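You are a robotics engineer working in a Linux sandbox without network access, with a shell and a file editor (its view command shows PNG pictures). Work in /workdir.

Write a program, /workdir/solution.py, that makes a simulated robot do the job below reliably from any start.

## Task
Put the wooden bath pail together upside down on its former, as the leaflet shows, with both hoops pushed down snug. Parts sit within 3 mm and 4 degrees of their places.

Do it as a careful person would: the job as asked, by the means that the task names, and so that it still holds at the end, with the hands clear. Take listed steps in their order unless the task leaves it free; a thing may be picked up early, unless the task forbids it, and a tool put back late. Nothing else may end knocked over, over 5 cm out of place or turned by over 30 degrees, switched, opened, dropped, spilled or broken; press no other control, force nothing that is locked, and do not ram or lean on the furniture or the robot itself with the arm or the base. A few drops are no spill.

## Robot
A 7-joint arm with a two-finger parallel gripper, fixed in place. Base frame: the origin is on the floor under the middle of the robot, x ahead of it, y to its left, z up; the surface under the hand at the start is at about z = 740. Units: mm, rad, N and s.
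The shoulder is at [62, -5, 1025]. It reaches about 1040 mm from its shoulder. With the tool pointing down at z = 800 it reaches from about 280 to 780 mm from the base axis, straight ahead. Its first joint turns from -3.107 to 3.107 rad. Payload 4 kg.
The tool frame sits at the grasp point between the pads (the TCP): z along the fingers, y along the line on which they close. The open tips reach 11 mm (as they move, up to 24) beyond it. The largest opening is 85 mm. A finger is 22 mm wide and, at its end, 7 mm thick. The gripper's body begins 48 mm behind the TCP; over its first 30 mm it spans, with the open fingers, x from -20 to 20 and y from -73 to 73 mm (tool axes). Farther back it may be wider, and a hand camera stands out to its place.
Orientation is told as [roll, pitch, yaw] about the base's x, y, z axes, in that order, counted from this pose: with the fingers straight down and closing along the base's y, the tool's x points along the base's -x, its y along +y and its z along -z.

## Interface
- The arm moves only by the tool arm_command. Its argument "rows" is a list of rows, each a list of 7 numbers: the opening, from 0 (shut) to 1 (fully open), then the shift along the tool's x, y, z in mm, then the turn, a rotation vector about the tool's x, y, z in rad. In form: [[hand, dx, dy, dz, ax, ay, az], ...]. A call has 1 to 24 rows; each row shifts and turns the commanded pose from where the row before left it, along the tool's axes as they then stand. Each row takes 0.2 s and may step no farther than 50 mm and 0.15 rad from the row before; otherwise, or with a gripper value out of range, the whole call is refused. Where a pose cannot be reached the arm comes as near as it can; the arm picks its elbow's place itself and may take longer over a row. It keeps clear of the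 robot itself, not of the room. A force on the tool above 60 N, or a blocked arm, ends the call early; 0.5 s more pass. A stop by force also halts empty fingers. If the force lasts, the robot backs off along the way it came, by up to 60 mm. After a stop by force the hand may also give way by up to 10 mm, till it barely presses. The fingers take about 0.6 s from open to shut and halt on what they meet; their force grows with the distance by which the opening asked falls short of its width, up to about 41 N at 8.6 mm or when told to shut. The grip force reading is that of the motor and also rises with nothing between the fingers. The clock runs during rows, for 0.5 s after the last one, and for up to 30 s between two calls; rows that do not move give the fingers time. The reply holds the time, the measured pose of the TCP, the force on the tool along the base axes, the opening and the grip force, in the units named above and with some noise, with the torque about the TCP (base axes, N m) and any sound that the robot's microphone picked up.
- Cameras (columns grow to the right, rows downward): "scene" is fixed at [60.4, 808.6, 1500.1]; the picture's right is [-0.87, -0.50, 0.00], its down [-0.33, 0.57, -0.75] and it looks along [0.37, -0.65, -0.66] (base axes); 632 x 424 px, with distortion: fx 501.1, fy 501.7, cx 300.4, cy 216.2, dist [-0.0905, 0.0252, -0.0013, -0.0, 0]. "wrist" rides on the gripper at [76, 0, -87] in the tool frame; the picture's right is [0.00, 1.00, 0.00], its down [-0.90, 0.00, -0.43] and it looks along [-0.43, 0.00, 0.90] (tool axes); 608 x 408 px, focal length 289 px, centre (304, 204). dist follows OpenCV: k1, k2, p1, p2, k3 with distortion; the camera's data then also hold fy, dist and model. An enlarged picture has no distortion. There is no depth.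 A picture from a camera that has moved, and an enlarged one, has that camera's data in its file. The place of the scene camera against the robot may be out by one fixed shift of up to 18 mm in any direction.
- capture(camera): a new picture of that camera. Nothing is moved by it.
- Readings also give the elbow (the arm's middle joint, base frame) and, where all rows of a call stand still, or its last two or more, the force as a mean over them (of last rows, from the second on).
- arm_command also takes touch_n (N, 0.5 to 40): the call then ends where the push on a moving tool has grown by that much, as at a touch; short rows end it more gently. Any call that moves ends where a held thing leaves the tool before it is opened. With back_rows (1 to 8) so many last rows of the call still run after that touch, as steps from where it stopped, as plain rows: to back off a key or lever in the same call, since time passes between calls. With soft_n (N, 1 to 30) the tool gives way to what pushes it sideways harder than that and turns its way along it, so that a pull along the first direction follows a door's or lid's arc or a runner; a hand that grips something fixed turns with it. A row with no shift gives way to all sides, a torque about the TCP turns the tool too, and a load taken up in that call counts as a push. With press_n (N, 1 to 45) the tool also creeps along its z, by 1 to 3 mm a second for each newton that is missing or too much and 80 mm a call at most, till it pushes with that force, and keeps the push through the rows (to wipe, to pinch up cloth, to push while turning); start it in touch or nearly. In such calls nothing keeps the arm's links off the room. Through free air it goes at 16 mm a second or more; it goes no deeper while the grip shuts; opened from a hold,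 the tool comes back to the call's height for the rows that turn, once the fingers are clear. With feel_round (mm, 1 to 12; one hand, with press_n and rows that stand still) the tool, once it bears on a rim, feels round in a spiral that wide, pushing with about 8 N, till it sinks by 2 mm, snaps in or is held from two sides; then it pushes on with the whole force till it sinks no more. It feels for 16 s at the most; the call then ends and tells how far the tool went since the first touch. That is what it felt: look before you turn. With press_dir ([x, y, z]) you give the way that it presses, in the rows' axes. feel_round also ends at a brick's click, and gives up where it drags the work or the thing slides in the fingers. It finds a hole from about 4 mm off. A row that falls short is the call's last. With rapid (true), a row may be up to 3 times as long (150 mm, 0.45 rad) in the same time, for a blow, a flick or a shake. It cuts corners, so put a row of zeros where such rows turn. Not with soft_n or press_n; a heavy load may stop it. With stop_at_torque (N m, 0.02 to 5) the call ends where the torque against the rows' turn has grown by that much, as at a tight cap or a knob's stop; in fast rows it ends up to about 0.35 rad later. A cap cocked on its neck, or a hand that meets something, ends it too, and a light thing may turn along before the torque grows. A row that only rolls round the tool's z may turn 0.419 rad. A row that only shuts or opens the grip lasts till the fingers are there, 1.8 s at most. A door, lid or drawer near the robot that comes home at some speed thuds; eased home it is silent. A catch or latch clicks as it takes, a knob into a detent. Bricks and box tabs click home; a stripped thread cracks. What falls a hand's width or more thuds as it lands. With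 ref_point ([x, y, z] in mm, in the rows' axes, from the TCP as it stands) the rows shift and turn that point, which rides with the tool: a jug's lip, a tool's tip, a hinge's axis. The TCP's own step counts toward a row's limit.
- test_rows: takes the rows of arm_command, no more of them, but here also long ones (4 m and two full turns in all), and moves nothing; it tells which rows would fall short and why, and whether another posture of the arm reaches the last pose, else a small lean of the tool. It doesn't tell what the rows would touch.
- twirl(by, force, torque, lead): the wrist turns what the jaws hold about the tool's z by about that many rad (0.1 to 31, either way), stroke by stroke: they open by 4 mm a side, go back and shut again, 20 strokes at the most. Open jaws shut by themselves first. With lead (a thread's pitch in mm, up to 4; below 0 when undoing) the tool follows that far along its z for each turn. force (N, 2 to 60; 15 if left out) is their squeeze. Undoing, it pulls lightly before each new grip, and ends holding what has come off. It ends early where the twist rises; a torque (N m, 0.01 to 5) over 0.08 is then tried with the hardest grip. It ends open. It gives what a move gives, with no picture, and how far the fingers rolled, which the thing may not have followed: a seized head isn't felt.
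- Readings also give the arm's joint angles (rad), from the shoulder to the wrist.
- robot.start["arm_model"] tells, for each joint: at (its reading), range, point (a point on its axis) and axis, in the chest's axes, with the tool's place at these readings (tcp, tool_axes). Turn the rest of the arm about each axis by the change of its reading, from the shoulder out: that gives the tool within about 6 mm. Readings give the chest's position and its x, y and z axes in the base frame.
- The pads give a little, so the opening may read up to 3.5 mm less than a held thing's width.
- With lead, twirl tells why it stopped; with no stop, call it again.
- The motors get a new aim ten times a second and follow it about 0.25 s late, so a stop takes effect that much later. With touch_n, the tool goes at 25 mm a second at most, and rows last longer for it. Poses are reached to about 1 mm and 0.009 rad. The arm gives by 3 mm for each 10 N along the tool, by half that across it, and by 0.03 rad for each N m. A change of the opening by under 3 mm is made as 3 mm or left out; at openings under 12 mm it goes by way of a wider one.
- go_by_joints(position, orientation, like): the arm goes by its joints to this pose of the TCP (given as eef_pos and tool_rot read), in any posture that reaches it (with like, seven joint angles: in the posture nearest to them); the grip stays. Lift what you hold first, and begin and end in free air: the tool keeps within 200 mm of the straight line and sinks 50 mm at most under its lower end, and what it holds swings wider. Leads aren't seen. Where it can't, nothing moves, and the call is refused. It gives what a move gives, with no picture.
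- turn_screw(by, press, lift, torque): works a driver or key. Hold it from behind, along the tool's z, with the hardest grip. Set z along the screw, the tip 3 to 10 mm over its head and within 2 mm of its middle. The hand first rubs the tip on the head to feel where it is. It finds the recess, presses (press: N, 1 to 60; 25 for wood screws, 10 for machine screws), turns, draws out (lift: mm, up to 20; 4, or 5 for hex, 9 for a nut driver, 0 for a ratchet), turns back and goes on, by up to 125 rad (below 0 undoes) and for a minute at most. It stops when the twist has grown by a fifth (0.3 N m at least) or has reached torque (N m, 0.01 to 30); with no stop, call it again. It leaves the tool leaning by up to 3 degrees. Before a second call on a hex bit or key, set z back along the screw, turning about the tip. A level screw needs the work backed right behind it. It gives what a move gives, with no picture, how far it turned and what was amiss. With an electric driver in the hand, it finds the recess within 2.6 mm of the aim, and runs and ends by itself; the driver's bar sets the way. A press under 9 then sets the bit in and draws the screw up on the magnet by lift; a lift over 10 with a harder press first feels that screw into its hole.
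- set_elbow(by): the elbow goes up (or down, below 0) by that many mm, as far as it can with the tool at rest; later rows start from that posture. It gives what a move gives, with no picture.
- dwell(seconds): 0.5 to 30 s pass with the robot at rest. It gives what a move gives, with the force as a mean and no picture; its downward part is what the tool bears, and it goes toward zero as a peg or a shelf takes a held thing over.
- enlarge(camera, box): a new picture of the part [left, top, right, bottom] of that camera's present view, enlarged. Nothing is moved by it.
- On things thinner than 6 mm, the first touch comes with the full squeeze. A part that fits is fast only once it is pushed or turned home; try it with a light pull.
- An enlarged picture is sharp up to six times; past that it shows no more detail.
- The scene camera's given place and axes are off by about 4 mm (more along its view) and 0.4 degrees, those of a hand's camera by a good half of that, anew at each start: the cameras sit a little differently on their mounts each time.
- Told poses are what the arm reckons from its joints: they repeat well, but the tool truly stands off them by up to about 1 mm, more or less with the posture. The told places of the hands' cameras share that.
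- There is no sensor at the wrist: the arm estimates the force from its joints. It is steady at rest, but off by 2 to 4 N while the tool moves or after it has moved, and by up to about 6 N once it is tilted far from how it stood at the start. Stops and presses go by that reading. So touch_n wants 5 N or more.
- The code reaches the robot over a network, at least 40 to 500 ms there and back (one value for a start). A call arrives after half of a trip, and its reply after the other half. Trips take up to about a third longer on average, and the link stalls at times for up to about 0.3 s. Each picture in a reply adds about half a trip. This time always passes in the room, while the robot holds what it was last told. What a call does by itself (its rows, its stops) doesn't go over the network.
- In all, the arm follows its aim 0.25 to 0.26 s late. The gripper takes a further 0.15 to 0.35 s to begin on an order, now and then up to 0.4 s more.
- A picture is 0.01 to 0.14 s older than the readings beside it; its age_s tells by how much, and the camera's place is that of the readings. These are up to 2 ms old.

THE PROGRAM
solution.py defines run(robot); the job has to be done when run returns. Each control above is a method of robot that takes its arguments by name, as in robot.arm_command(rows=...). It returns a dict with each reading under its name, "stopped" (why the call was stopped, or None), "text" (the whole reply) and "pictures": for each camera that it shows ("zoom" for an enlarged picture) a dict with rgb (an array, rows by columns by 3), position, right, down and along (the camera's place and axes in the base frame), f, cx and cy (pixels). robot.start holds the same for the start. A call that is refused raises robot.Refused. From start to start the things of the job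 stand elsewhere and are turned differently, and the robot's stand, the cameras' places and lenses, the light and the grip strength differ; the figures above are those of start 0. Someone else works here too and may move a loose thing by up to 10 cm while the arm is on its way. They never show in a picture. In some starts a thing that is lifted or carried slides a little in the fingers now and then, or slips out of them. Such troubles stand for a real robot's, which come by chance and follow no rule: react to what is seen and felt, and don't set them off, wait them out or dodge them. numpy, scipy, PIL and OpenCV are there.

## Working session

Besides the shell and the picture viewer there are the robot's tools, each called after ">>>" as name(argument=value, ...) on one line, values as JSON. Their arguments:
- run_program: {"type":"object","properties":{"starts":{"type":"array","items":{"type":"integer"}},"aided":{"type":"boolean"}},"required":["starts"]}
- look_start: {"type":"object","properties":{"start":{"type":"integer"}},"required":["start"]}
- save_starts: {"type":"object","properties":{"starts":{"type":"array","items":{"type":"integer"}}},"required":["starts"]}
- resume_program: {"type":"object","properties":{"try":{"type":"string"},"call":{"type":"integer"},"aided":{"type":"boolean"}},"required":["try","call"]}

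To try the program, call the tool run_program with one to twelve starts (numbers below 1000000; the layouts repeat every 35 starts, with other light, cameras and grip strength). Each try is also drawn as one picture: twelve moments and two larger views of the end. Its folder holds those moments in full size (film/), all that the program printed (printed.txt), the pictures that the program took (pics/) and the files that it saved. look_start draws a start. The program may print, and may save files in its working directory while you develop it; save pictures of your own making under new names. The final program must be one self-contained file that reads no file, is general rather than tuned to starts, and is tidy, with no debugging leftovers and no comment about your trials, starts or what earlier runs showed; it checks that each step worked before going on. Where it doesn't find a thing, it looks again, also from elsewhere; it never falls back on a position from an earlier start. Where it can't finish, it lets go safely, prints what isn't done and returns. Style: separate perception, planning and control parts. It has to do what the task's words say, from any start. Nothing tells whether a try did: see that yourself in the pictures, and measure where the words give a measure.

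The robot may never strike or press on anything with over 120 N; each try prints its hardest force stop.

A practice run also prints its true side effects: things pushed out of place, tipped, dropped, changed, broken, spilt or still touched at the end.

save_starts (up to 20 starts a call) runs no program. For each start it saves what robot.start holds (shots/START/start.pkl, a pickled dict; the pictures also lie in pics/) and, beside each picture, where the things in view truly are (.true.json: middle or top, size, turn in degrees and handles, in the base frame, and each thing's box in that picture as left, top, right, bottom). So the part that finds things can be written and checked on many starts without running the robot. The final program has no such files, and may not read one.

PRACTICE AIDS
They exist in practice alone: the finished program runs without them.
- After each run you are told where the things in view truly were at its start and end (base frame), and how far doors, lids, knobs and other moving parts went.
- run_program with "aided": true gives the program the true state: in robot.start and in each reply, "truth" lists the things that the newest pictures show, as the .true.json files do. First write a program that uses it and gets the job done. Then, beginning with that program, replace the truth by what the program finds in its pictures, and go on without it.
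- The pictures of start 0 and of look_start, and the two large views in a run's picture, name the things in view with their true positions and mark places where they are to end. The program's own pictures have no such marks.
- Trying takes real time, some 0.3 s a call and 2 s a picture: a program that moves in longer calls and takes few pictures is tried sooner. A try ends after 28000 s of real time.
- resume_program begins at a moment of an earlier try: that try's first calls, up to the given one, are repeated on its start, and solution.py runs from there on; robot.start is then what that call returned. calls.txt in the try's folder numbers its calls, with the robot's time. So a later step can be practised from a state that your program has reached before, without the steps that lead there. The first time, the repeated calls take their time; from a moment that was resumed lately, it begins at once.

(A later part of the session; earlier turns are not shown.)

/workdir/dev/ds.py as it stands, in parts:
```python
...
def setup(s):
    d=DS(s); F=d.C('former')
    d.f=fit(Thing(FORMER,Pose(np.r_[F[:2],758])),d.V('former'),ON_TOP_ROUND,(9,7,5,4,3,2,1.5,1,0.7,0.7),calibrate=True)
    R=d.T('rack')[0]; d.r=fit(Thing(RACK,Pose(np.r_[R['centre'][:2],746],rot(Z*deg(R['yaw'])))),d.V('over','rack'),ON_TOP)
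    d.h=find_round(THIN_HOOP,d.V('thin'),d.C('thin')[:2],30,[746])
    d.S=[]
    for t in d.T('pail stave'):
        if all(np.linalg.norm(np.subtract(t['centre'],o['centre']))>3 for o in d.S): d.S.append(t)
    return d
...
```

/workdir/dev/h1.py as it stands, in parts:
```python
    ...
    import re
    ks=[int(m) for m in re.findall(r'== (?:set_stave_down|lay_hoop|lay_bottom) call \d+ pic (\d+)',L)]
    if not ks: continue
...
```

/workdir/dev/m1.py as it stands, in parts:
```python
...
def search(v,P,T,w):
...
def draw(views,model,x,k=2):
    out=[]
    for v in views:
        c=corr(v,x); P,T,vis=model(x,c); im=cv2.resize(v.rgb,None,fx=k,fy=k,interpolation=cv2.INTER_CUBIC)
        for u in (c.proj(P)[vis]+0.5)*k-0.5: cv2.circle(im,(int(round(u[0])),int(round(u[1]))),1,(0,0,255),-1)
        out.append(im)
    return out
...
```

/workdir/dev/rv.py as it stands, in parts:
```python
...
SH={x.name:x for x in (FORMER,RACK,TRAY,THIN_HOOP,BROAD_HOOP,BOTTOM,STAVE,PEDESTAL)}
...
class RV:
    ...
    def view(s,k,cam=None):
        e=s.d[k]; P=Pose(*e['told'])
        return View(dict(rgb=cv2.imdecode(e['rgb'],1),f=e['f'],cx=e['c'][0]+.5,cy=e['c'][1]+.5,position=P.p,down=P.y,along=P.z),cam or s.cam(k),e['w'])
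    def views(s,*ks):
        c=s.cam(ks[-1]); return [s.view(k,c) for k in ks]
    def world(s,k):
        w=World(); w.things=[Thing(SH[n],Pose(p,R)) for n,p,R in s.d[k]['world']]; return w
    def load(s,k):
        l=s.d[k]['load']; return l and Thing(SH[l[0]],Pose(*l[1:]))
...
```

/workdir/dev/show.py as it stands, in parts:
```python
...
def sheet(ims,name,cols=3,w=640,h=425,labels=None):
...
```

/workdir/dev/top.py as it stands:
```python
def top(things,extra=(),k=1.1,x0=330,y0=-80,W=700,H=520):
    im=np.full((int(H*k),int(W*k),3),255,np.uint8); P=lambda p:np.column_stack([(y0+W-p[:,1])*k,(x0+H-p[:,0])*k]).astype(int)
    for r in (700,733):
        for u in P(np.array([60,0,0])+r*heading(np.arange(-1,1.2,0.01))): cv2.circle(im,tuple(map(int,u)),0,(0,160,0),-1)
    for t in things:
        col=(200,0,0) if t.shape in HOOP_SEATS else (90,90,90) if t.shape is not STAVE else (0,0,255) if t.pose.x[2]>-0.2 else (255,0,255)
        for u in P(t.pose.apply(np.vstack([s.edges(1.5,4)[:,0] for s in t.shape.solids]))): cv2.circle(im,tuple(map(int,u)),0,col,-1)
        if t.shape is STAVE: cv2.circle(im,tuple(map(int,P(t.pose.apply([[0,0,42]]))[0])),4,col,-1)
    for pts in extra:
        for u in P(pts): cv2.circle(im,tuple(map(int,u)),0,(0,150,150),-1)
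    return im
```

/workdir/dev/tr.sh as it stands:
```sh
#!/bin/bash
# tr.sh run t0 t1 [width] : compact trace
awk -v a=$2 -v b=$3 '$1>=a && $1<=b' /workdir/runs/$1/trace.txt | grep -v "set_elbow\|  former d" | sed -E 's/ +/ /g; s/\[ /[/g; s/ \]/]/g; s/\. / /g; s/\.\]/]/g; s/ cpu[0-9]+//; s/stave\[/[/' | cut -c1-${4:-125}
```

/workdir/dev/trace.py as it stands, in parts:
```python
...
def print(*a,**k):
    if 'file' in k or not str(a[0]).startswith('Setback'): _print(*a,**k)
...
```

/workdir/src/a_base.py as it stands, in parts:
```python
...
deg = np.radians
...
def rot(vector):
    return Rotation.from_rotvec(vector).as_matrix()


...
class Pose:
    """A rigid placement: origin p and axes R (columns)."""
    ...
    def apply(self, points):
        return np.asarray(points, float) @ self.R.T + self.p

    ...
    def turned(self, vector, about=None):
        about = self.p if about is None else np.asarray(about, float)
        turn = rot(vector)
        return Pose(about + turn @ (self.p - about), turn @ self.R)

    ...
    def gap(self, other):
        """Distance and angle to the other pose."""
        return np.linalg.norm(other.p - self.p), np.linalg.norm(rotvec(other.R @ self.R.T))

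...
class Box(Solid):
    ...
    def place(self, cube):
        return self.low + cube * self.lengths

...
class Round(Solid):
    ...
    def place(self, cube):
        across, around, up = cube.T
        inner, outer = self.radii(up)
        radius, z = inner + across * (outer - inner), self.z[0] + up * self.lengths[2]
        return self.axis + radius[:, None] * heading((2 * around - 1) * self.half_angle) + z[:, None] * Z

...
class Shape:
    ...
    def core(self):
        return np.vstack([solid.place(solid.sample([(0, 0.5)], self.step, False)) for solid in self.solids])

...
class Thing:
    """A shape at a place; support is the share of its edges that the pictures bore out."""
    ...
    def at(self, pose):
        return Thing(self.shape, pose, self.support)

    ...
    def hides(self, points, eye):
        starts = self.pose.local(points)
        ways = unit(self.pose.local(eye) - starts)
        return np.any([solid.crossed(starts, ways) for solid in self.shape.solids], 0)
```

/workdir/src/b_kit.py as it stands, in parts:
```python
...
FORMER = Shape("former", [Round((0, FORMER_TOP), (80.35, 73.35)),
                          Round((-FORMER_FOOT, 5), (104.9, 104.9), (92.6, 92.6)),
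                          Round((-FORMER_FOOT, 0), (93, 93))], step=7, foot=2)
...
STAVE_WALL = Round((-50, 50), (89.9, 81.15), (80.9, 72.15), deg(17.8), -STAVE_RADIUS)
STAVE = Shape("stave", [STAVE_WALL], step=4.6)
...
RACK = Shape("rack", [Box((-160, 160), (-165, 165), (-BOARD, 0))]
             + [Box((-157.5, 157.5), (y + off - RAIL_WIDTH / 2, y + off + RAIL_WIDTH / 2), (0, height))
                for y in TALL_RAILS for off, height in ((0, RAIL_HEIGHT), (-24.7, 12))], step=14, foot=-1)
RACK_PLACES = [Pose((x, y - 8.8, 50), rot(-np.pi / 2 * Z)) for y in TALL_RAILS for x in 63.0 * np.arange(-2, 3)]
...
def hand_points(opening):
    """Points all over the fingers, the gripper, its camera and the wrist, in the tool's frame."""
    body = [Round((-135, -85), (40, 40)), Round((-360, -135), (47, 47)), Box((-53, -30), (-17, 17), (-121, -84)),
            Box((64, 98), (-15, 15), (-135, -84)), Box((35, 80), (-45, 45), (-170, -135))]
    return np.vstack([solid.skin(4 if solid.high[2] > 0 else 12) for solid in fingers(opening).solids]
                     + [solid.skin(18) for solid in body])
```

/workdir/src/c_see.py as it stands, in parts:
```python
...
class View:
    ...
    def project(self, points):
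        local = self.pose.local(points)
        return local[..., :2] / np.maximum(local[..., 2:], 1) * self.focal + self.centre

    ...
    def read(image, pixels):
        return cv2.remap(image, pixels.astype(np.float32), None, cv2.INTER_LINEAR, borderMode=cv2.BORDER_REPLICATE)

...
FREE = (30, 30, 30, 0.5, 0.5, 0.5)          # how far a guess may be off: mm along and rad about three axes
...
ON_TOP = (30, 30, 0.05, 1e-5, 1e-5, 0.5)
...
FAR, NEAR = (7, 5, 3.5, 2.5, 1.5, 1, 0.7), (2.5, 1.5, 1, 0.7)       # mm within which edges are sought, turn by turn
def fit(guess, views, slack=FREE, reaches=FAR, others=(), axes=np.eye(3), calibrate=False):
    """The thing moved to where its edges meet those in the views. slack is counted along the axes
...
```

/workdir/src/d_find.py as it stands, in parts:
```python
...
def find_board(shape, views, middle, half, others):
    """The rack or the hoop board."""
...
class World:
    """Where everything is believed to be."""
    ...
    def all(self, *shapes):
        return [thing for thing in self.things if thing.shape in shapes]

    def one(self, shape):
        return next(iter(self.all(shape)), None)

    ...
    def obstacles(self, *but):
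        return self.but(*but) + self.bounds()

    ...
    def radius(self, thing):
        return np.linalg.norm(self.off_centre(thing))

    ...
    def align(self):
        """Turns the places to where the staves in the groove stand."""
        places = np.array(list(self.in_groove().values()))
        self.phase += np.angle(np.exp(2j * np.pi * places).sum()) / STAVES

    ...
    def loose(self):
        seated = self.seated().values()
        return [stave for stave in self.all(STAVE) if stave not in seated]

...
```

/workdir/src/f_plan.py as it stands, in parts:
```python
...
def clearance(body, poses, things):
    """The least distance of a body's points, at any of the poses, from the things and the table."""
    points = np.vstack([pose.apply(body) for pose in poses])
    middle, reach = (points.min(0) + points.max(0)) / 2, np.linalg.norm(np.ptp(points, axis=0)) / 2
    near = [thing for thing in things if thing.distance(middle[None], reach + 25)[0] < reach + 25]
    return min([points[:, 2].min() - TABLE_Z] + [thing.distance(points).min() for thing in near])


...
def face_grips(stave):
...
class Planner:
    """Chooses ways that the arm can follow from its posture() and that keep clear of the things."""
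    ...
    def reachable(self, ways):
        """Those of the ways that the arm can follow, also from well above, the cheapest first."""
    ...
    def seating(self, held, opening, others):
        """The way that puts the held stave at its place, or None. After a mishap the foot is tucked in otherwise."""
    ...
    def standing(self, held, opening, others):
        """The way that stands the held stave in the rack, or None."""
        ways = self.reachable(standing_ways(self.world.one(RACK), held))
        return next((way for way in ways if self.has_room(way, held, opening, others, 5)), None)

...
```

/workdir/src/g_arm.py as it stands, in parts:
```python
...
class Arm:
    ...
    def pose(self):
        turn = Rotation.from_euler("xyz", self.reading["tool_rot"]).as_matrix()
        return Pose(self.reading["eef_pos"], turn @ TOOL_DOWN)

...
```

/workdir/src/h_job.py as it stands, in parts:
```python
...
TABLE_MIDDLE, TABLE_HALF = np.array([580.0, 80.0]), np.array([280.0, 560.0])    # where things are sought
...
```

```bash
cd /workdir && ls -la runs/025_*/views.pkl | awk '{print $5/1e6, $9}' | tr '\n' ' '; python dev/rv.py 025_start113 "[9,10,12,17,29,45]" 3 520; dev/tr.sh 025_start113 520 3300 105 | grep -v "ease\| r7[89]\.\| r80\.\|== move\|recover\|holding\|confirm\|inhand\|set_stave\|== review\| t0\.[0-9] s0\... y\|overview" | cut -c1-90 | awk '/put rack/{k=int($4/4) int(substr($3,6)/4); if(k==p) next; p=k} {print}' | head -75
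```

```text
51.2213 runs/025_start106/views.pkl 80.5449 runs/025_start107/views.pkl 217.468 runs/025_start109/views.pkl 382.634 runs/025_start111/views.pkl 240.847 runs/025_start113/views.pkl 80.0666 runs/025_start117/views.pkl 68.1166 runs/025_start119/views.pkl 72.7546 runs/025_start122/views.pkl 113.795 runs/025_start129/views.pkl 37.7089 runs/025_start135/views.pkl 84.2019 runs/025_start136/views.pkl 78.6313 runs/025_start139/views.pkl 528 SETBACK the stave is not where it was
546 put rack[559.5 421.1 746] t0.0 s0.25
546 found [481.6 410.2 796] t3.8 s0.65 y-169 |e[-0.4 0.2 -0] t3 y-169
546 found [470.3 472 795.7] t2.4 s0.65 y-169 |e[-0.7 -0 -0.3] t3 y-169
546 found [551.5 358.9 795.9] t4.2 s0.56 y-170 |e[-1.5 -0.1 -0.1] t3 y-169
555 take open30 w9.3 cost0.3 z [-15 -3 -99] at [-4.3 0 64.4]
564 DROP stave [529.9, 388.0, 999.7] 352
566 SETBACK the stave slipped out of the fingers
576 found [562.8 359.3 795.6] t4.0 s0.63 y-170 |e[-0.2 -0.7 -0.4] t4 y-169
576 found [519.5 495.9 784.3] t89.8 s0.58 y-164 |e[-0.5 -0.1 0.3] t90 y-164
576 == search_staves call 232 pic 88
606 found [460.6 530.3 802.2] t15.2 s0.42 y-170 |e[-8.4 -3.7 6.2] t4 y-169
631 found [468.3 534.1 795.8] t4.4 s0.66 y-170 |e[-0.7 0.1 -0.2] t4 y-169
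687 found [527.2 544.8 796.5] t3.8 s0.58 y-169 |e[-0.8 -0.2 0.5] t3 y-169
687 found [539.3 483.9 797.3] t4.4 s0.59 y-170 |e[-0.7 -0.1 1.3] t4 y-169
687 found [519.2 496.1 784.7] t89.7 s0.59 y-164 up |e[-0.8 0.1 0.7] t90 y-164
733 put [563 359.7 795.8] t4.1 s0.57 y-169 |e[-0 -0.3 -0.2] t4 y-169
755 put [468.7 534.1 795.9] t4.4 s0.65 y-169 |e[-0.3 0.1 -0.1] t4 y-169
755 put [528.4 545.9 795.4] t2.2 s0.60 y-170 |e[0.4 0.9 -0.6] t3 y-169
755 put [539.3 483.5 796.7] t4.1 s0.57 y-169 |e[-0.7 -0.5 0.7] t4 y-169
755 put [519.4 495.6 784.5] t89.7 s0.53 y-164 up |e[-0.6 -0.4 0.5] t90 y-164
791 put [562.5 359.7 795.8] t4.3 s0.62 y-169 |e[-0.5 -0.3 -0.2] t4 y-169
915 take open30 w9.3 cost0.4 z [-8 -1 -100] at [-4.3 0 64.4]
926 DROP stave [603.3, 283.5, 1005.3] 352
930 SETBACK the stave slipped out of the fingers
942 put [562 359.6 795.9] t4.4 s0.56 y-169 |e[-1 -0.4 -0.1] t4 y-169
942 found [665.4 226.7 746.4] t85.9 s0.79 y170 up |e[-0.6 0.7 0.4] t85 y177
967 take open30 w9.3 cost3.8 z [-20 28 -94] at [-4.2 4.6 66.2]
1030 put [665.3 226.6 746.4] t85.7 s0.90 y170 up |e[-0.7 0.6 0.4] t85 y177
1048 take open63 w52.0 cost0.4 z [-1 -1 -100] at [13.9 0 7.1]
1071 STOP 383 arm_command stopped in row 3: the force on the tool changed by as much as wa
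1072 STOP 384 arm_command stopped in row 2: the force on the tool changed by as much as wa
1074 SETBACK something is in the way
1083 STOP 390 arm_command stopped in row 4: the force on the tool changed by as much as wa
1084 STOP 391 arm_command stopped in row 3: the force on the tool changed by as much as wa
1086 SETBACK something is in the way
1095 STOP 397 arm_command stopped in row 4: the force on the tool changed by as much as wa
1097 STOP 398 arm_command stopped in row 3: the force on the tool changed by as much as wa
1098 SETBACK something is in the way
1100 == put_back call 399 pic 151
1109 put [665.8 227 746.9] t84.9 s0.82 y172 up |e[55.8 105 -61.1] t0 y18
1126 put [664.9 226.8 746.7] t85.0 s0.80 y172 up |e[-1.1 0.8 0.7] t85 y177
1145 found [570.6 354.8 795.9] t4.2 s0.68 y-173 |e[-0.4 -0.2 -0.1] t4 y-173
1145 == search_staves call 415 pic 157
1175 put [665.1 226.8 746.4] t85.2 s0.75 y171 up |e[-0.9 0.8 0.4] t85 y177
1175 put [570.8 355 795.8] t4.1 s0.65 y-174 |e[-0.2 0 -0.2] t4 y-173
1175 found [537 493.5 784.2] t89.5 s0.60 y-168 |e[-1 -0.5 0.2] t90 y-168
1175 found [548.4 542.8 795.5] t4.4 s0.56 y-173 |e[-1.6 -0.2 -0.5] t4 y-173
1175 found [556 480.1 795.9] t4.8 s0.53 y-173 |e[-1 0.1 -0.1] t4 y-173
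1219 found [378.4 169 789.2] t51.3 s0.66 y177 up |e[-155.6 150 -18.8] t0 y-90
1284 put [537.1 493.5 784.4] t89.6 s0.71 y-168 |e[-0.9 -0.5 0.4] t90 y-168
1284 put [548.5 542.3 795.8] t4.4 s0.62 y-173 |e[-1.5 -0.7 -0.2] t4 y-173
1284 put [556 479.9 796] t4.6 s0.60 y-174 |e[-1 -0.1 0] t4 y-173
1315 put [665 226.8 746.7] t85.3 s0.80 y171 up |e[-1 0.8 0.7] t85 y177
1315 put [570.6 354.7 796.1] t4.1 s0.62 y-173 |e[-0.4 -0.3 0.1] t4 y-173
1338 put [537.2 493.3 784.4] t89.9 s0.70 y-168 up |e[-0.8 -0.7 0.4] t90 y-168
1338 put [548.8 542.4 795.7] t4.3 s0.58 y-173 |e[-1.2 -0.6 -0.3] t4 y-173
1338 put [556.1 479.8 795.8] t4.5 s0.56 y-174 |e[-0.9 -0.2 -0.2] t4 y-173
1367 put [570.6 354.7 795.9] t4.2 s0.60 y-173 |e[-0.4 -0.3 -0.1] t4 y-173
1393 put [664.7 226.5 746.9] t85.4 s0.78 y173 up |e[-1.3 0.5 0.9] t85 y177
1496 put [665.3 226.7 746.3] t85.6 s0.92 y172 up |e[-0.7 0.7 0.3] t85 y177
1508 take open62 w51.3 cost1.6 z [16 -2 -99] at [14.8 -0 16.8]
1527 STOP 530 arm_command stopped in row 3: the force on the tool changed by as much as wa
1528 STOP 531 arm_command stopped in row 3: the force on the tool changed by as much as wa
1530 SETBACK something is in the way
1538 STOP 537 arm_command stopped in row 3: the force on the tool changed by as much as wa
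1540 STOP 538 arm_command stopped in row 2: the force on the tool changed by as much as wa
1541 SETBACK something is in the way
1551 STOP 544 arm_command stopped in row 3: the force on the tool changed by as much as wa
1552 STOP 545 arm_command stopped in row 2: the force on the tool changed by as much as wa
1553 SETBACK something is in the way
1555 == put_back call 546 pic 211
1563 put [665.1 226.1 746] t85.2 s0.82 y175 up |e[55.1 104.1 -62] t0 y18
1580 put [664.7 226.4 746] t85.3 s0.81 y175 up |e[-0.3 0.4 0] t85 y177
1596 put [556 479.9 795.9] t4.5 s0.62 y-173 |e[-1 -0.1 -0.1] t4 y-173
```

View /workdir/v/a.png

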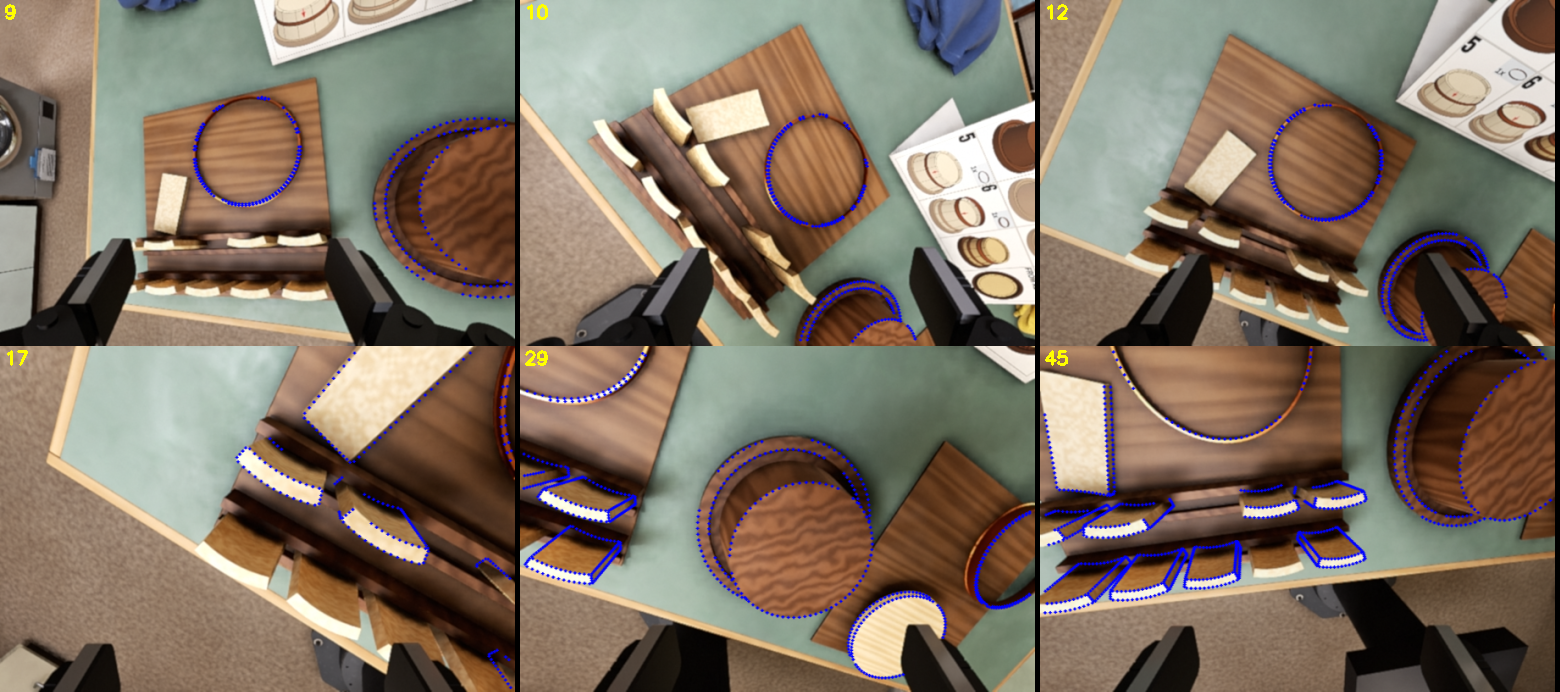

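```bash
cd /workdir && python - <<'EOF'
exec(open('/workdir/dev/rv.py').read().split("if __name__")[0])
ims=[]
for run,ks in (('025_start109',[401,402]),('025_start111',[10,12]),('025_start136',[223,224])):
    r=RV(run)
    for k in ks:
        ims.append(draw(r.view(k),r.world(k).all(RACK),1,crop=False))
sheet(ims,'/workdir/v/a.png',3,520,346,list(range(6)))
EOF
grep "put rack" runs/025_start109/trace.txt | sed -E 's/ +/ /g' | cut -d' ' -f1,3- | uniq -f1 | head; dev/tr.sh 025_start111 0 1150 105 | grep -v "ease\| r7[89]\.\| r80\.\|== move\|recover\|holding\|confirm\|inhand\|set_stave\|== review\|overview\|put \[" | cut -c1-85 | uniq -f1 | head -40
```

```text
64 rack[606.6 419.2 746. ] t0.0 s0.46
1096 rack[607.1 423. 746. ] t0.0 s0.52
1800 rack[600.2 417.4 746. ] t0.0 s0.53
2146 rack[583.5 418.9 746. ] t0.0 s0.60
2527 rack[595.9 416.9 746. ] t0.0 s0.58
0 == survey call 0 pic 0
39 put bottom[564.2 -211.5 788.9] t2.0 s0.77 |e[-1.9 0.5 2.9] t0 y-90
39 put thin hoop[717.2 261.1 743.7] t1.9 s0.45 |e[0 0.2 -2.3] t0 y-93
39 put broad hoop[729.9 -335.9 744.9] t1.3 s0.34 |e[-0.4 0.1 -1.1] t0 y-168
39 == locate call 20 pic 9
68 put thin hoop[716.5 261.1 745.9] t0.2 s0.58 |e[-0.5 0.1 -0.1] t0 y-93
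68 == locate call 26 pic 12
80 put broad hoop[728.8 -336 746.2] t0.2 s0.62 |e[-1.2 -0 0.2] t0 y-168
80 board former[622.3 6.9 758] t0.0 s0.61 |e[-0.7 -0.1 0] t0 y-89
80 board rack[653.2 305.4 746] t0.0 s0.36
80 board hoop board[649.6 -256.4 746] t0.0 s0.53
80 == search_staves call 32 pic 15
97 put rack[653.2 305.4 746] t0.0 s0.36
97 found [520.7 375.6 796.7] t0.5 s0.63 y177 |e[-0.3 -0.4 0.7] t0 y177
97 found [524.3 438.4 796] t0.1 s0.64 y178 |e[-0.7 -0.6 0] t0 y177
97 found [508.3 188.6 796.5] t2.6 s0.60 y176 |e[-1.7 1.6 0.5] t0 y177
97 found [513 250.2 796.7] t0.8 s0.59 y176 |e[-1 0.2 0.7] t0 y177
97 found [517 313.1 796.5] t0.5 s0.63 y177 |e[-1 0.1 0.5] t0 y177
97 found [657.5 393 752] t95.7 s0.55 y46 hollow |e[-0.5 -1 0] t95 y38
134 found [569.7 183.4 795.3] t0.3 s0.52 y177 |e[-0.3 -0.6 -0.7] t0 y177
134 found [573.5 246.8 795.5] t0.6 s0.55 y176 |e[-0.5 0.8 -0.5] t0 y177
134 found [576.9 309.4 795.3] t0.9 s0.71 y177 |e[-1.1 0.4 -0.7] t0 y177
134 found [482.3 305.7 764.4] t85.2 s0.42 y144 up |e[-35.7 -7.3 -31.6] t0 y177
154 put rack[653.2 305.4 746] t0.0 s0.36
154 found [569.7 183.7 796.6] t0.3 s0.64 y177 |e[-0.3 -0.3 0.6] t0 y177
154 found [573.4 246.7 796.7] t0.4 s0.62 y177 |e[-0.6 0.7 0.7] t0 y177
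179 put rack[653.2 305.4 746] t0.0 s0.36
283 found [577 309.3 797] t0.1 s0.59 y177 |e[-1 0.3 1] t0 y177
318 put rack[653.2 305.4 746] t0.0 s0.36
318 found [516.8 312.8 795.6] t0.6 s0.58 y177 |e[-1.2 -0.2 -0.4] t0 y177
318 found [513.3 249.9 795.6] t0.3 s0.58 y176 |e[-0.7 -0.1 -0.4] t0 y177
318 found [509.4 187.3 795.8] t0.5 s0.60 y176 |e[-0.6 0.3 -0.2] t0 y177
352 put rack[653.2 305.4 746] t0.0 s0.36
352 found [583.7 435.2 796.3] t0.4 s0.60 y176 |e[-1.3 0.2 0.3] t0 y177
377 put rack[653.2 305.4 746] t0.0 s0.36
486 == take_round call 147 pic 71
486 == locate call 147 pic 71
502 put bottom[564.9 -212.1 787] t0.4 s0.82 |e[-1.1 -0.1 1] t0 y-90
502 put pedestal[564.9 -212.1 787] t0.0 s0.00
508 take open52 w10.0 cost0.4 z [49 86 -16] at [-38.5 -66.7 5.2]
```

View /workdir/v/a.png

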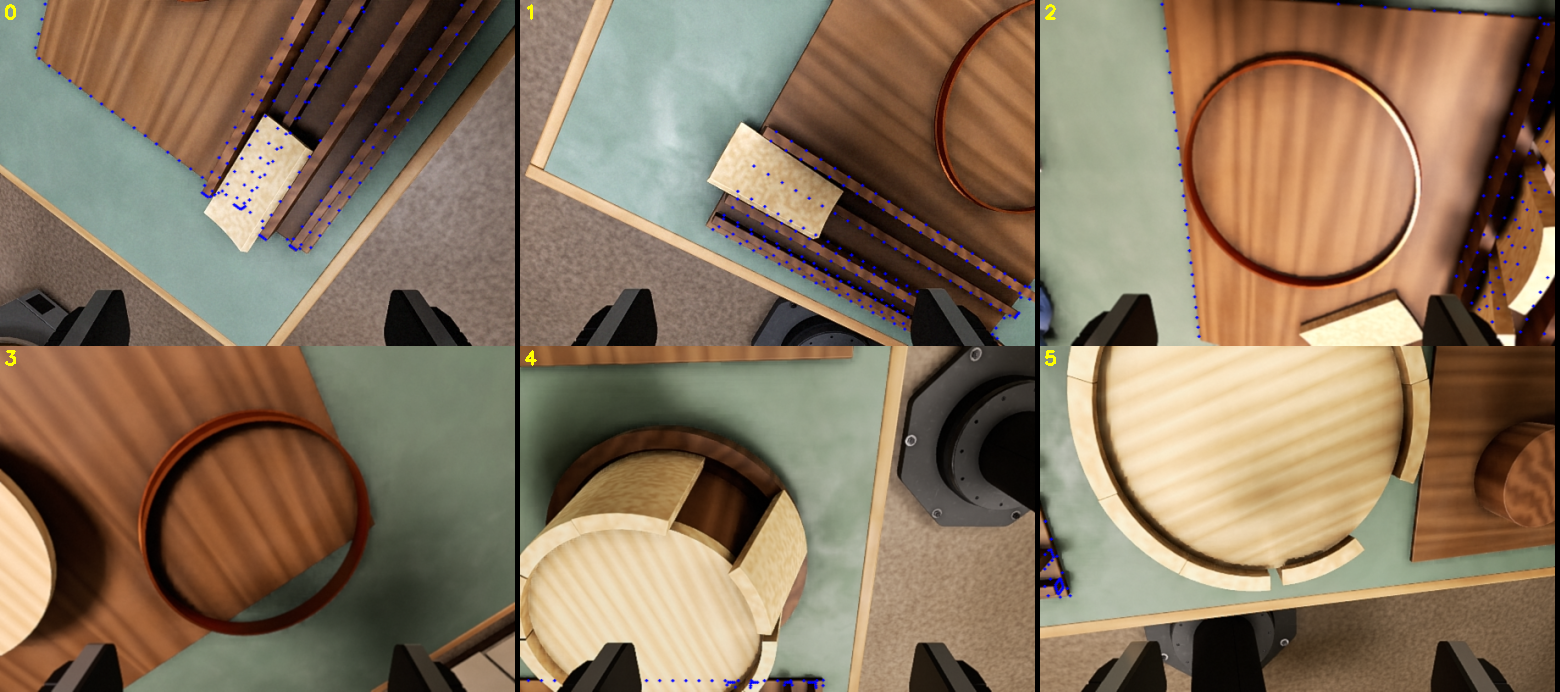

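```bash
cd /workdir && cat > dev/mk.py <<'EOF'
# collects compact review sets (views, world, truth) from runs into dev/sets/
exec(open('/workdir/dev/rv.py').read().split("if __name__")[0])
import re,os
os.makedirs('/workdir/dev/sets',exist_ok=True)
for d in sorted(sum([glob.glob(f'/workdir/runs/{p}/views.pkl') for p in sys.argv[1:]],[])):
    name=d.split('/')[-2]; L=[l for l in open(d.replace('views.pkl','trace.txt')) if ' == ' in l]; r=RV(name)
    P=[(l.split()[2],int(re.search(r'pic (\d+)',l)[1])) for l in L]
    k=next(i for i,p in enumerate(P) if p[0]=='review'); a,b=P[k][1],P[k+1][1]
    pickle.dump(dict(survey=r.d[:9],rack=r.d[a:b]),open(f'/workdir/dev/sets/{name}.pkl','wb'))
EOF
python dev/mk.py "02[1-5]_*"; ls dev/sets | wc -l; du -sh dev/sets
cat > dev/s1.py <<'EOF'
exec(open('/workdir/dev/rv.py').read().split("if __name__")[0])
def SET(f,key):
    r=RV.__new__(RV); r.d=pickle.load(open(f,'rb'))[key]; return r
def truths(es,name='pail stave'):
    S=[]
    for e in es:
        for t in e['truth']:
            if name in t['name'] and all(np.linalg.norm(np.subtract(t['centre'],o['centre']))>3 for o in S): S.append(t)
    return S
def pale(pts,views,others):
    tally=np.full(2,0.3)
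    for view in views:
        hidden=np.any([o.hides(pts,view.pose.p) for o in others],0)
        tally+=(view.read(view.pale_wood,view.project(pts)[None])[0]*~hidden[...,None]).sum(0)
    return tally[0]/tally[1]
TOP=STAVE_WALL.place(np.column_stack([np.full(9,.5),np.linspace(.1,.9,9),np.ones(9)]))
if sys.argv[0].endswith('s1.py'):
  for f in sorted(glob.glob('/workdir/dev/sets/*.pkl')):
    r=SET(f,'rack'); V=r.views(*range(len(r.d))); w=r.world(0); T=truths(r.d); rack=w.one(RACK); o=w.obstacles()
    true=[Thing(STAVE,Pose(t['centre'],rot(Z*deg(t['yaw'])))) for t in T if t['tilt']<3]
    A=[];B=[]
    for pl in RACK_PLACES:
        g=Thing(STAVE,rack.pose@pl); me=[t for t in true if t.pose.gap(g.pose)[0]<15]
        s=fit(g,V,FREE,FAR,o); s2=fit(s,V,FREE,NEAR,o+[t for t in true if t not in me])
        (A if me else B).append((s.support,s2.support,pale(s.pose.apply(STAVE.core[::5]),V,o),pale(s.pose.apply(TOP),V,o),me[0].pose.gap(s.pose)[0] if me else 0))
    print(f.split('/')[-1][:-4],len(A),'min',np.min(A,0)[:4],'err',np.max(A,0)[4].round(1),'false',np.max(B,0)[:4] if B else '')
EOF
python dev/s1.py
```

```text
2
9.0M	dev/sets
021_start0 9 min [0.67 0.69 0.43 1.  ] err 1.0 false [0.29 0.27 0.13 0.07]
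021_start3 8 min [0.67 0.67 0.81 1.  ] err 1.3 false [0.2  0.2  0.12 0.22]Traceback (most recent call last):
  File "/workdir/dev/mk.py", line 8, in <module>
    k=next(i for i,p in enumerate(P) if p[0]=='review'); a,b=P[k][1],P[k+1][1]
StopIteration
```

```bash
cd /workdir && sed -i "s/k=next(i for i,p in enumerate(P) if p\[0\]=='review'); a,b/k=next((i for i,p in enumerate(P) if p[0]=='review'),None)\n    if k is None: continue\n    a,b/" dev/mk.py && python dev/mk.py "02[1-5]_*"; du -sh dev/sets; python dev/s1.py
```

```text
112M	dev/sets
021_start0 9 min [0.67 0.69 0.43 1.  ] err 1.0 false [0.29 0.27 0.13 0.07]
021_start3 8 min [0.67 0.67 0.81 1.  ] err 1.3 false [0.2  0.2  0.12 0.22]
021_start6 9 min [0.67 0.7  0.77 1.  ] err 0.9 false [0.24 0.24 0.07 0.07]
021_start8 9 min [0.7  0.74 0.87 1.  ] err 1.8 false [0.27 0.31 0.09 0.18]
022_start16 9 min [0.56 0.61 0.64 1.  ] err 2.7 false [0.15 0.17 0.09 0.31]
022_start8 9 min [0.66 0.66 0.78 1.  ] err 1.4 false [0.21 0.24 0.02 0.01]
023_start11 9 min [0.7  0.7  0.75 1.  ] err 2.1 false [0.18 0.18 0.06 0.02]
023_start19 9 min [0.7  0.73 0.77 1.  ] err 1.3 false [0.36 0.37 0.17 0.33]
023_start7 9 min [0.6  0.61 0.64 1.  ] err 2.8 false [0.23 0.22 0.17 0.33]
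024_start12 10 min [0.63 0.67 0.48 0.94] err 1.5 false 
024_start14 10 min [0.62 0.68 0.69 1.  ] err 1.1 false 
024_start34 9 min [0.68 0.7  0.84 1.  ] err 1.8 false [0.2  0.21 0.16 0.36]
025_start106 9 min [0.55 0.6  0.62 1.  ] err 1.0 false [0.28 0.31 0.12 0.18]
025_start107 9 min [0.59 0.66 0.47 1.  ] err 2.4 false [0.23 0.23 0.09 0.02]
025_start109 9 min [0.72 0.74 0.75 1.  ] err 1.9 false [0.26 0.25 0.04 0.18]
025_start111 9 min [0.58 0.63 0.21 0.76] err 2.4 false [0.25 0.25 0.03 0.19]Traceback (most recent call last):
  File "/workdir/dev/s1.py", line 26, in <module>
    print(f.split('/')[-1][:-4],len(A),'min',np.min(A,0)[:4],'err',np.max(A,0)[4].round(1),'false',np.max(B,0)[:4] if B else '')
                                             ~~~~~~^^^^^
    return _wrapreduction(a, np.minimum, 'min', axis, None, out,
                          keepdims=keepdims, initial=initial, where=where)
    return ufunc.reduce(obj, axis, dtype, out, **passkwargs)
           ~~~~~~~~~~~~^^^^^^^^^^^^^^^^^^^^^^^^^^^^^^^^^^^^^
ValueError: zero-size array to reduction operation minimum which has no identity
```

```bash
cd /workdir && cat > dev/s2.py <<'EOF'
exec(open('/workdir/dev/s1.py').read())
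for f in sorted(glob.glob('/workdir/dev/sets/*.pkl'))[int(sys.argv[1]):]:
    r2=SET(f,'rack'); r=SET(f,'survey'); cam=r2.cam(0); V=[r.view(k,cam) for k in range(4)]; w=r2.world(0); R=truths(r.d+r2.d,'rack')[0]
    o=[w.one(FORMER)]; g=Thing(RACK,Pose([*R['centre'][:2],746],rot(Z*deg(R['yaw']))))
    F=[fit(g.at(g.pose.turned(Z*q)),V,ON_TOP,FAR,o) for q in deg([0,90,180,270])]
    P=[pale(np.vstack([(x.pose@pl).apply(TOP) for pl in RACK_PLACES]),V,o) for x in F]
    b=find_board(RACK,V,TABLE_MIDDLE,TABLE_HALF,o); d=b.pose.gap(g.pose)
    print(f.split('/')[-1][:-4],np.array([x.support for x in F]),np.array(P),f'{b.support:.2f} {d[0]:.1f} {np.degrees(d[1]):.1f}')
EOF
python dev/s2.py 12
```

```text
025_start106 [0.32 0.13 0.21 0.14] [1.   0.17 0.01 0.08] 0.32 1.0 0.1
025_start107 [0.4  0.13 0.24 0.15] [0.92 0.19 0.12 0.36] 0.40 0.8 0.4
025_start109 [0.46 0.16 0.29 0.12] [0.89 0.26 0.11 0.21] 0.46 1.8 0.2
025_start111 [0.36 0.09 0.21 0.14] [0.89 0.39 0.43 0.51] 0.36 0.9 0.3
025_start113 [0.36 0.11 0.25 0.1 ] [0.89 0.23 0.07 0.29] 0.25 1.5 179.6
025_start117 [0.37 0.12 0.21 0.18] [1.   0.19 0.01 0.21] 0.37 0.8 0.1
025_start119 [0.35 0.14 0.23 0.14] [1.   0.36 0.22 0.29] 0.35 1.7 0.5
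025_start122 [0.39 0.12 0.25 0.14] [0.91 0.25 0.04 0.23] 0.39 0.5 0.1
025_start129 [0.4  0.13 0.21 0.17] [0.95 0.26 0.12 0.32] 0.40 0.6 0.3
025_start135 [0.38 0.1  0.21 0.14] [0.91 0.22 0.   0.26] 0.38 0.9 0.4
025_start136 [0.41 0.13 0.22 0.15] [0.92 0.21 0.03 0.22] 0.41 0.3 0.0
025_start139 [0.36 0.12 0.19 0.15] [0.98 0.15 0.03 0.15] 0.36 0.6 0.0
```

```bash
cd /workdir && cat > dev/q2.py <<'EOF'
exec(open('/workdir/dev/rv.py').read().split("if __name__")[0])
import os
C=pickle.load(open('/workdir/dev/cases.pkl','rb')) if os.path.exists('/workdir/dev/cases.pkl') else {}
def case(n,k):
    if (n,k) not in C:
        r=RV(n); C[n,k]=(r.d[k]['world'],r.d[k]['q']); pickle.dump(C,open('/workdir/dev/cases.pkl','wb'))
    w=World(); w.things=[Thing(SH[a],Pose(p,R)) for a,p,R in C[n,k][0]]; w.align(); return w,C[n,k][1]
EOF
python - <<'EOF'
exec(open('/workdir/dev/q2.py').read())
w,q=case('025_start136',215); P=Planner(kin,w,lambda:q)
s=[x for x in w.loose() if w.radius(x)<100][0]; o=w.obstacles(s)
G=face_grips(s); R=P.reachable([g.way for g in G])
for g in G[:56:2]:
    h=hand_points(20); c=[(round(clearance(h,[g.way.goal],[t]),1),t.shape.name) for t in o]
    print(round(g.way.cost,1),g.way in R,sorted(c)[:2],bool(P.standing(g.held,20,o)),bool(P.seating(g.held,20,o)))
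case('025_start109',404)
EOF
```

```text
0.3 True [(np.float64(-3.1), 'bottom'), (np.float64(7.0), 'former')] True True
0.5 True [(np.float64(-3.1), 'bottom'), (np.float64(7.0), 'former')] True True
2.0 True [(np.float64(0.2), 'bottom'), (np.float64(10.4), 'former')] True True
2.2 True [(np.float64(0.2), 'bottom'), (np.float64(10.4), 'former')] True True
2.3 True [(np.float64(-3.6), 'bottom'), (np.float64(6.6), 'former')] True True
2.5 True [(np.float64(-3.6), 'bottom'), (np.float64(6.6), 'former')] True True
3.8 True [(np.float64(-3.4), 'bottom'), (np.float64(6.8), 'former')] True True
4.0 True [(np.float64(-3.4), 'bottom'), (np.float64(6.8), 'former')] True True
4.7 True [(np.float64(-3.8), 'bottom'), (np.float64(6.4), 'former')] True True
4.8 True [(np.float64(-3.8), 'bottom'), (np.float64(6.4), 'former')] True True
8.6 False [(np.float64(-4.3), 'bottom'), (np.float64(6.0), 'former')] True True
8.7 False [(np.float64(-4.3), 'bottom'), (np.float64(6.0), 'former')] True True
11.5 False [(np.float64(-4.8), 'bottom'), (np.float64(-1.6), 'stave')] True False
11.6 False [(np.float64(-4.8), 'bottom'), (np.float64(-1.6), 'stave')] True False
10.7 False [(np.float64(-5.0), 'bottom'), (np.float64(-4.4), 'stave')] True False
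10.8 False [(np.float64(-5.0), 'bottom'), (np.float64(-4.4), 'stave')] True False
2.3 True [(np.float64(-3.6), 'bottom'), (np.float64(6.5), 'former')] True True
2.4 True [(np.float64(-3.6), 'bottom'), (np.float64(6.5), 'former')] True True
3.7 True [(np.float64(-3.4), 'bottom'), (np.float64(6.7), 'former')] True True
3.9 True [(np.float64(-3.4), 'bottom'), (np.float64(6.7), 'former')] True True
4.6 True [(np.float64(-3.8), 'bottom'), (np.float64(6.4), 'former')] True True
4.8 True [(np.float64(-3.8), 'bottom'), (np.float64(6.4), 'former')] True True
7.5 True [(np.float64(-4.2), 'bottom'), (np.float64(5.9), 'former')] True True
7.7 True [(np.float64(-4.2), 'bottom'), (np.float64(5.9), 'former')] True True
10.3 True [(np.float64(-4.8), 'bottom'), (np.float64(-1.6), 'stave')] True False
10.5 True [(np.float64(-4.8), 'bottom'), (np.float64(-1.6), 'stave')] True False
9.6 True [(np.float64(-5.0), 'bottom'), (np.float64(-4.4), 'stave')] False False
9.7 True [(np.float64(-5.0), 'bottom'), (np.float64(-4.4), 'stave')] True False
```

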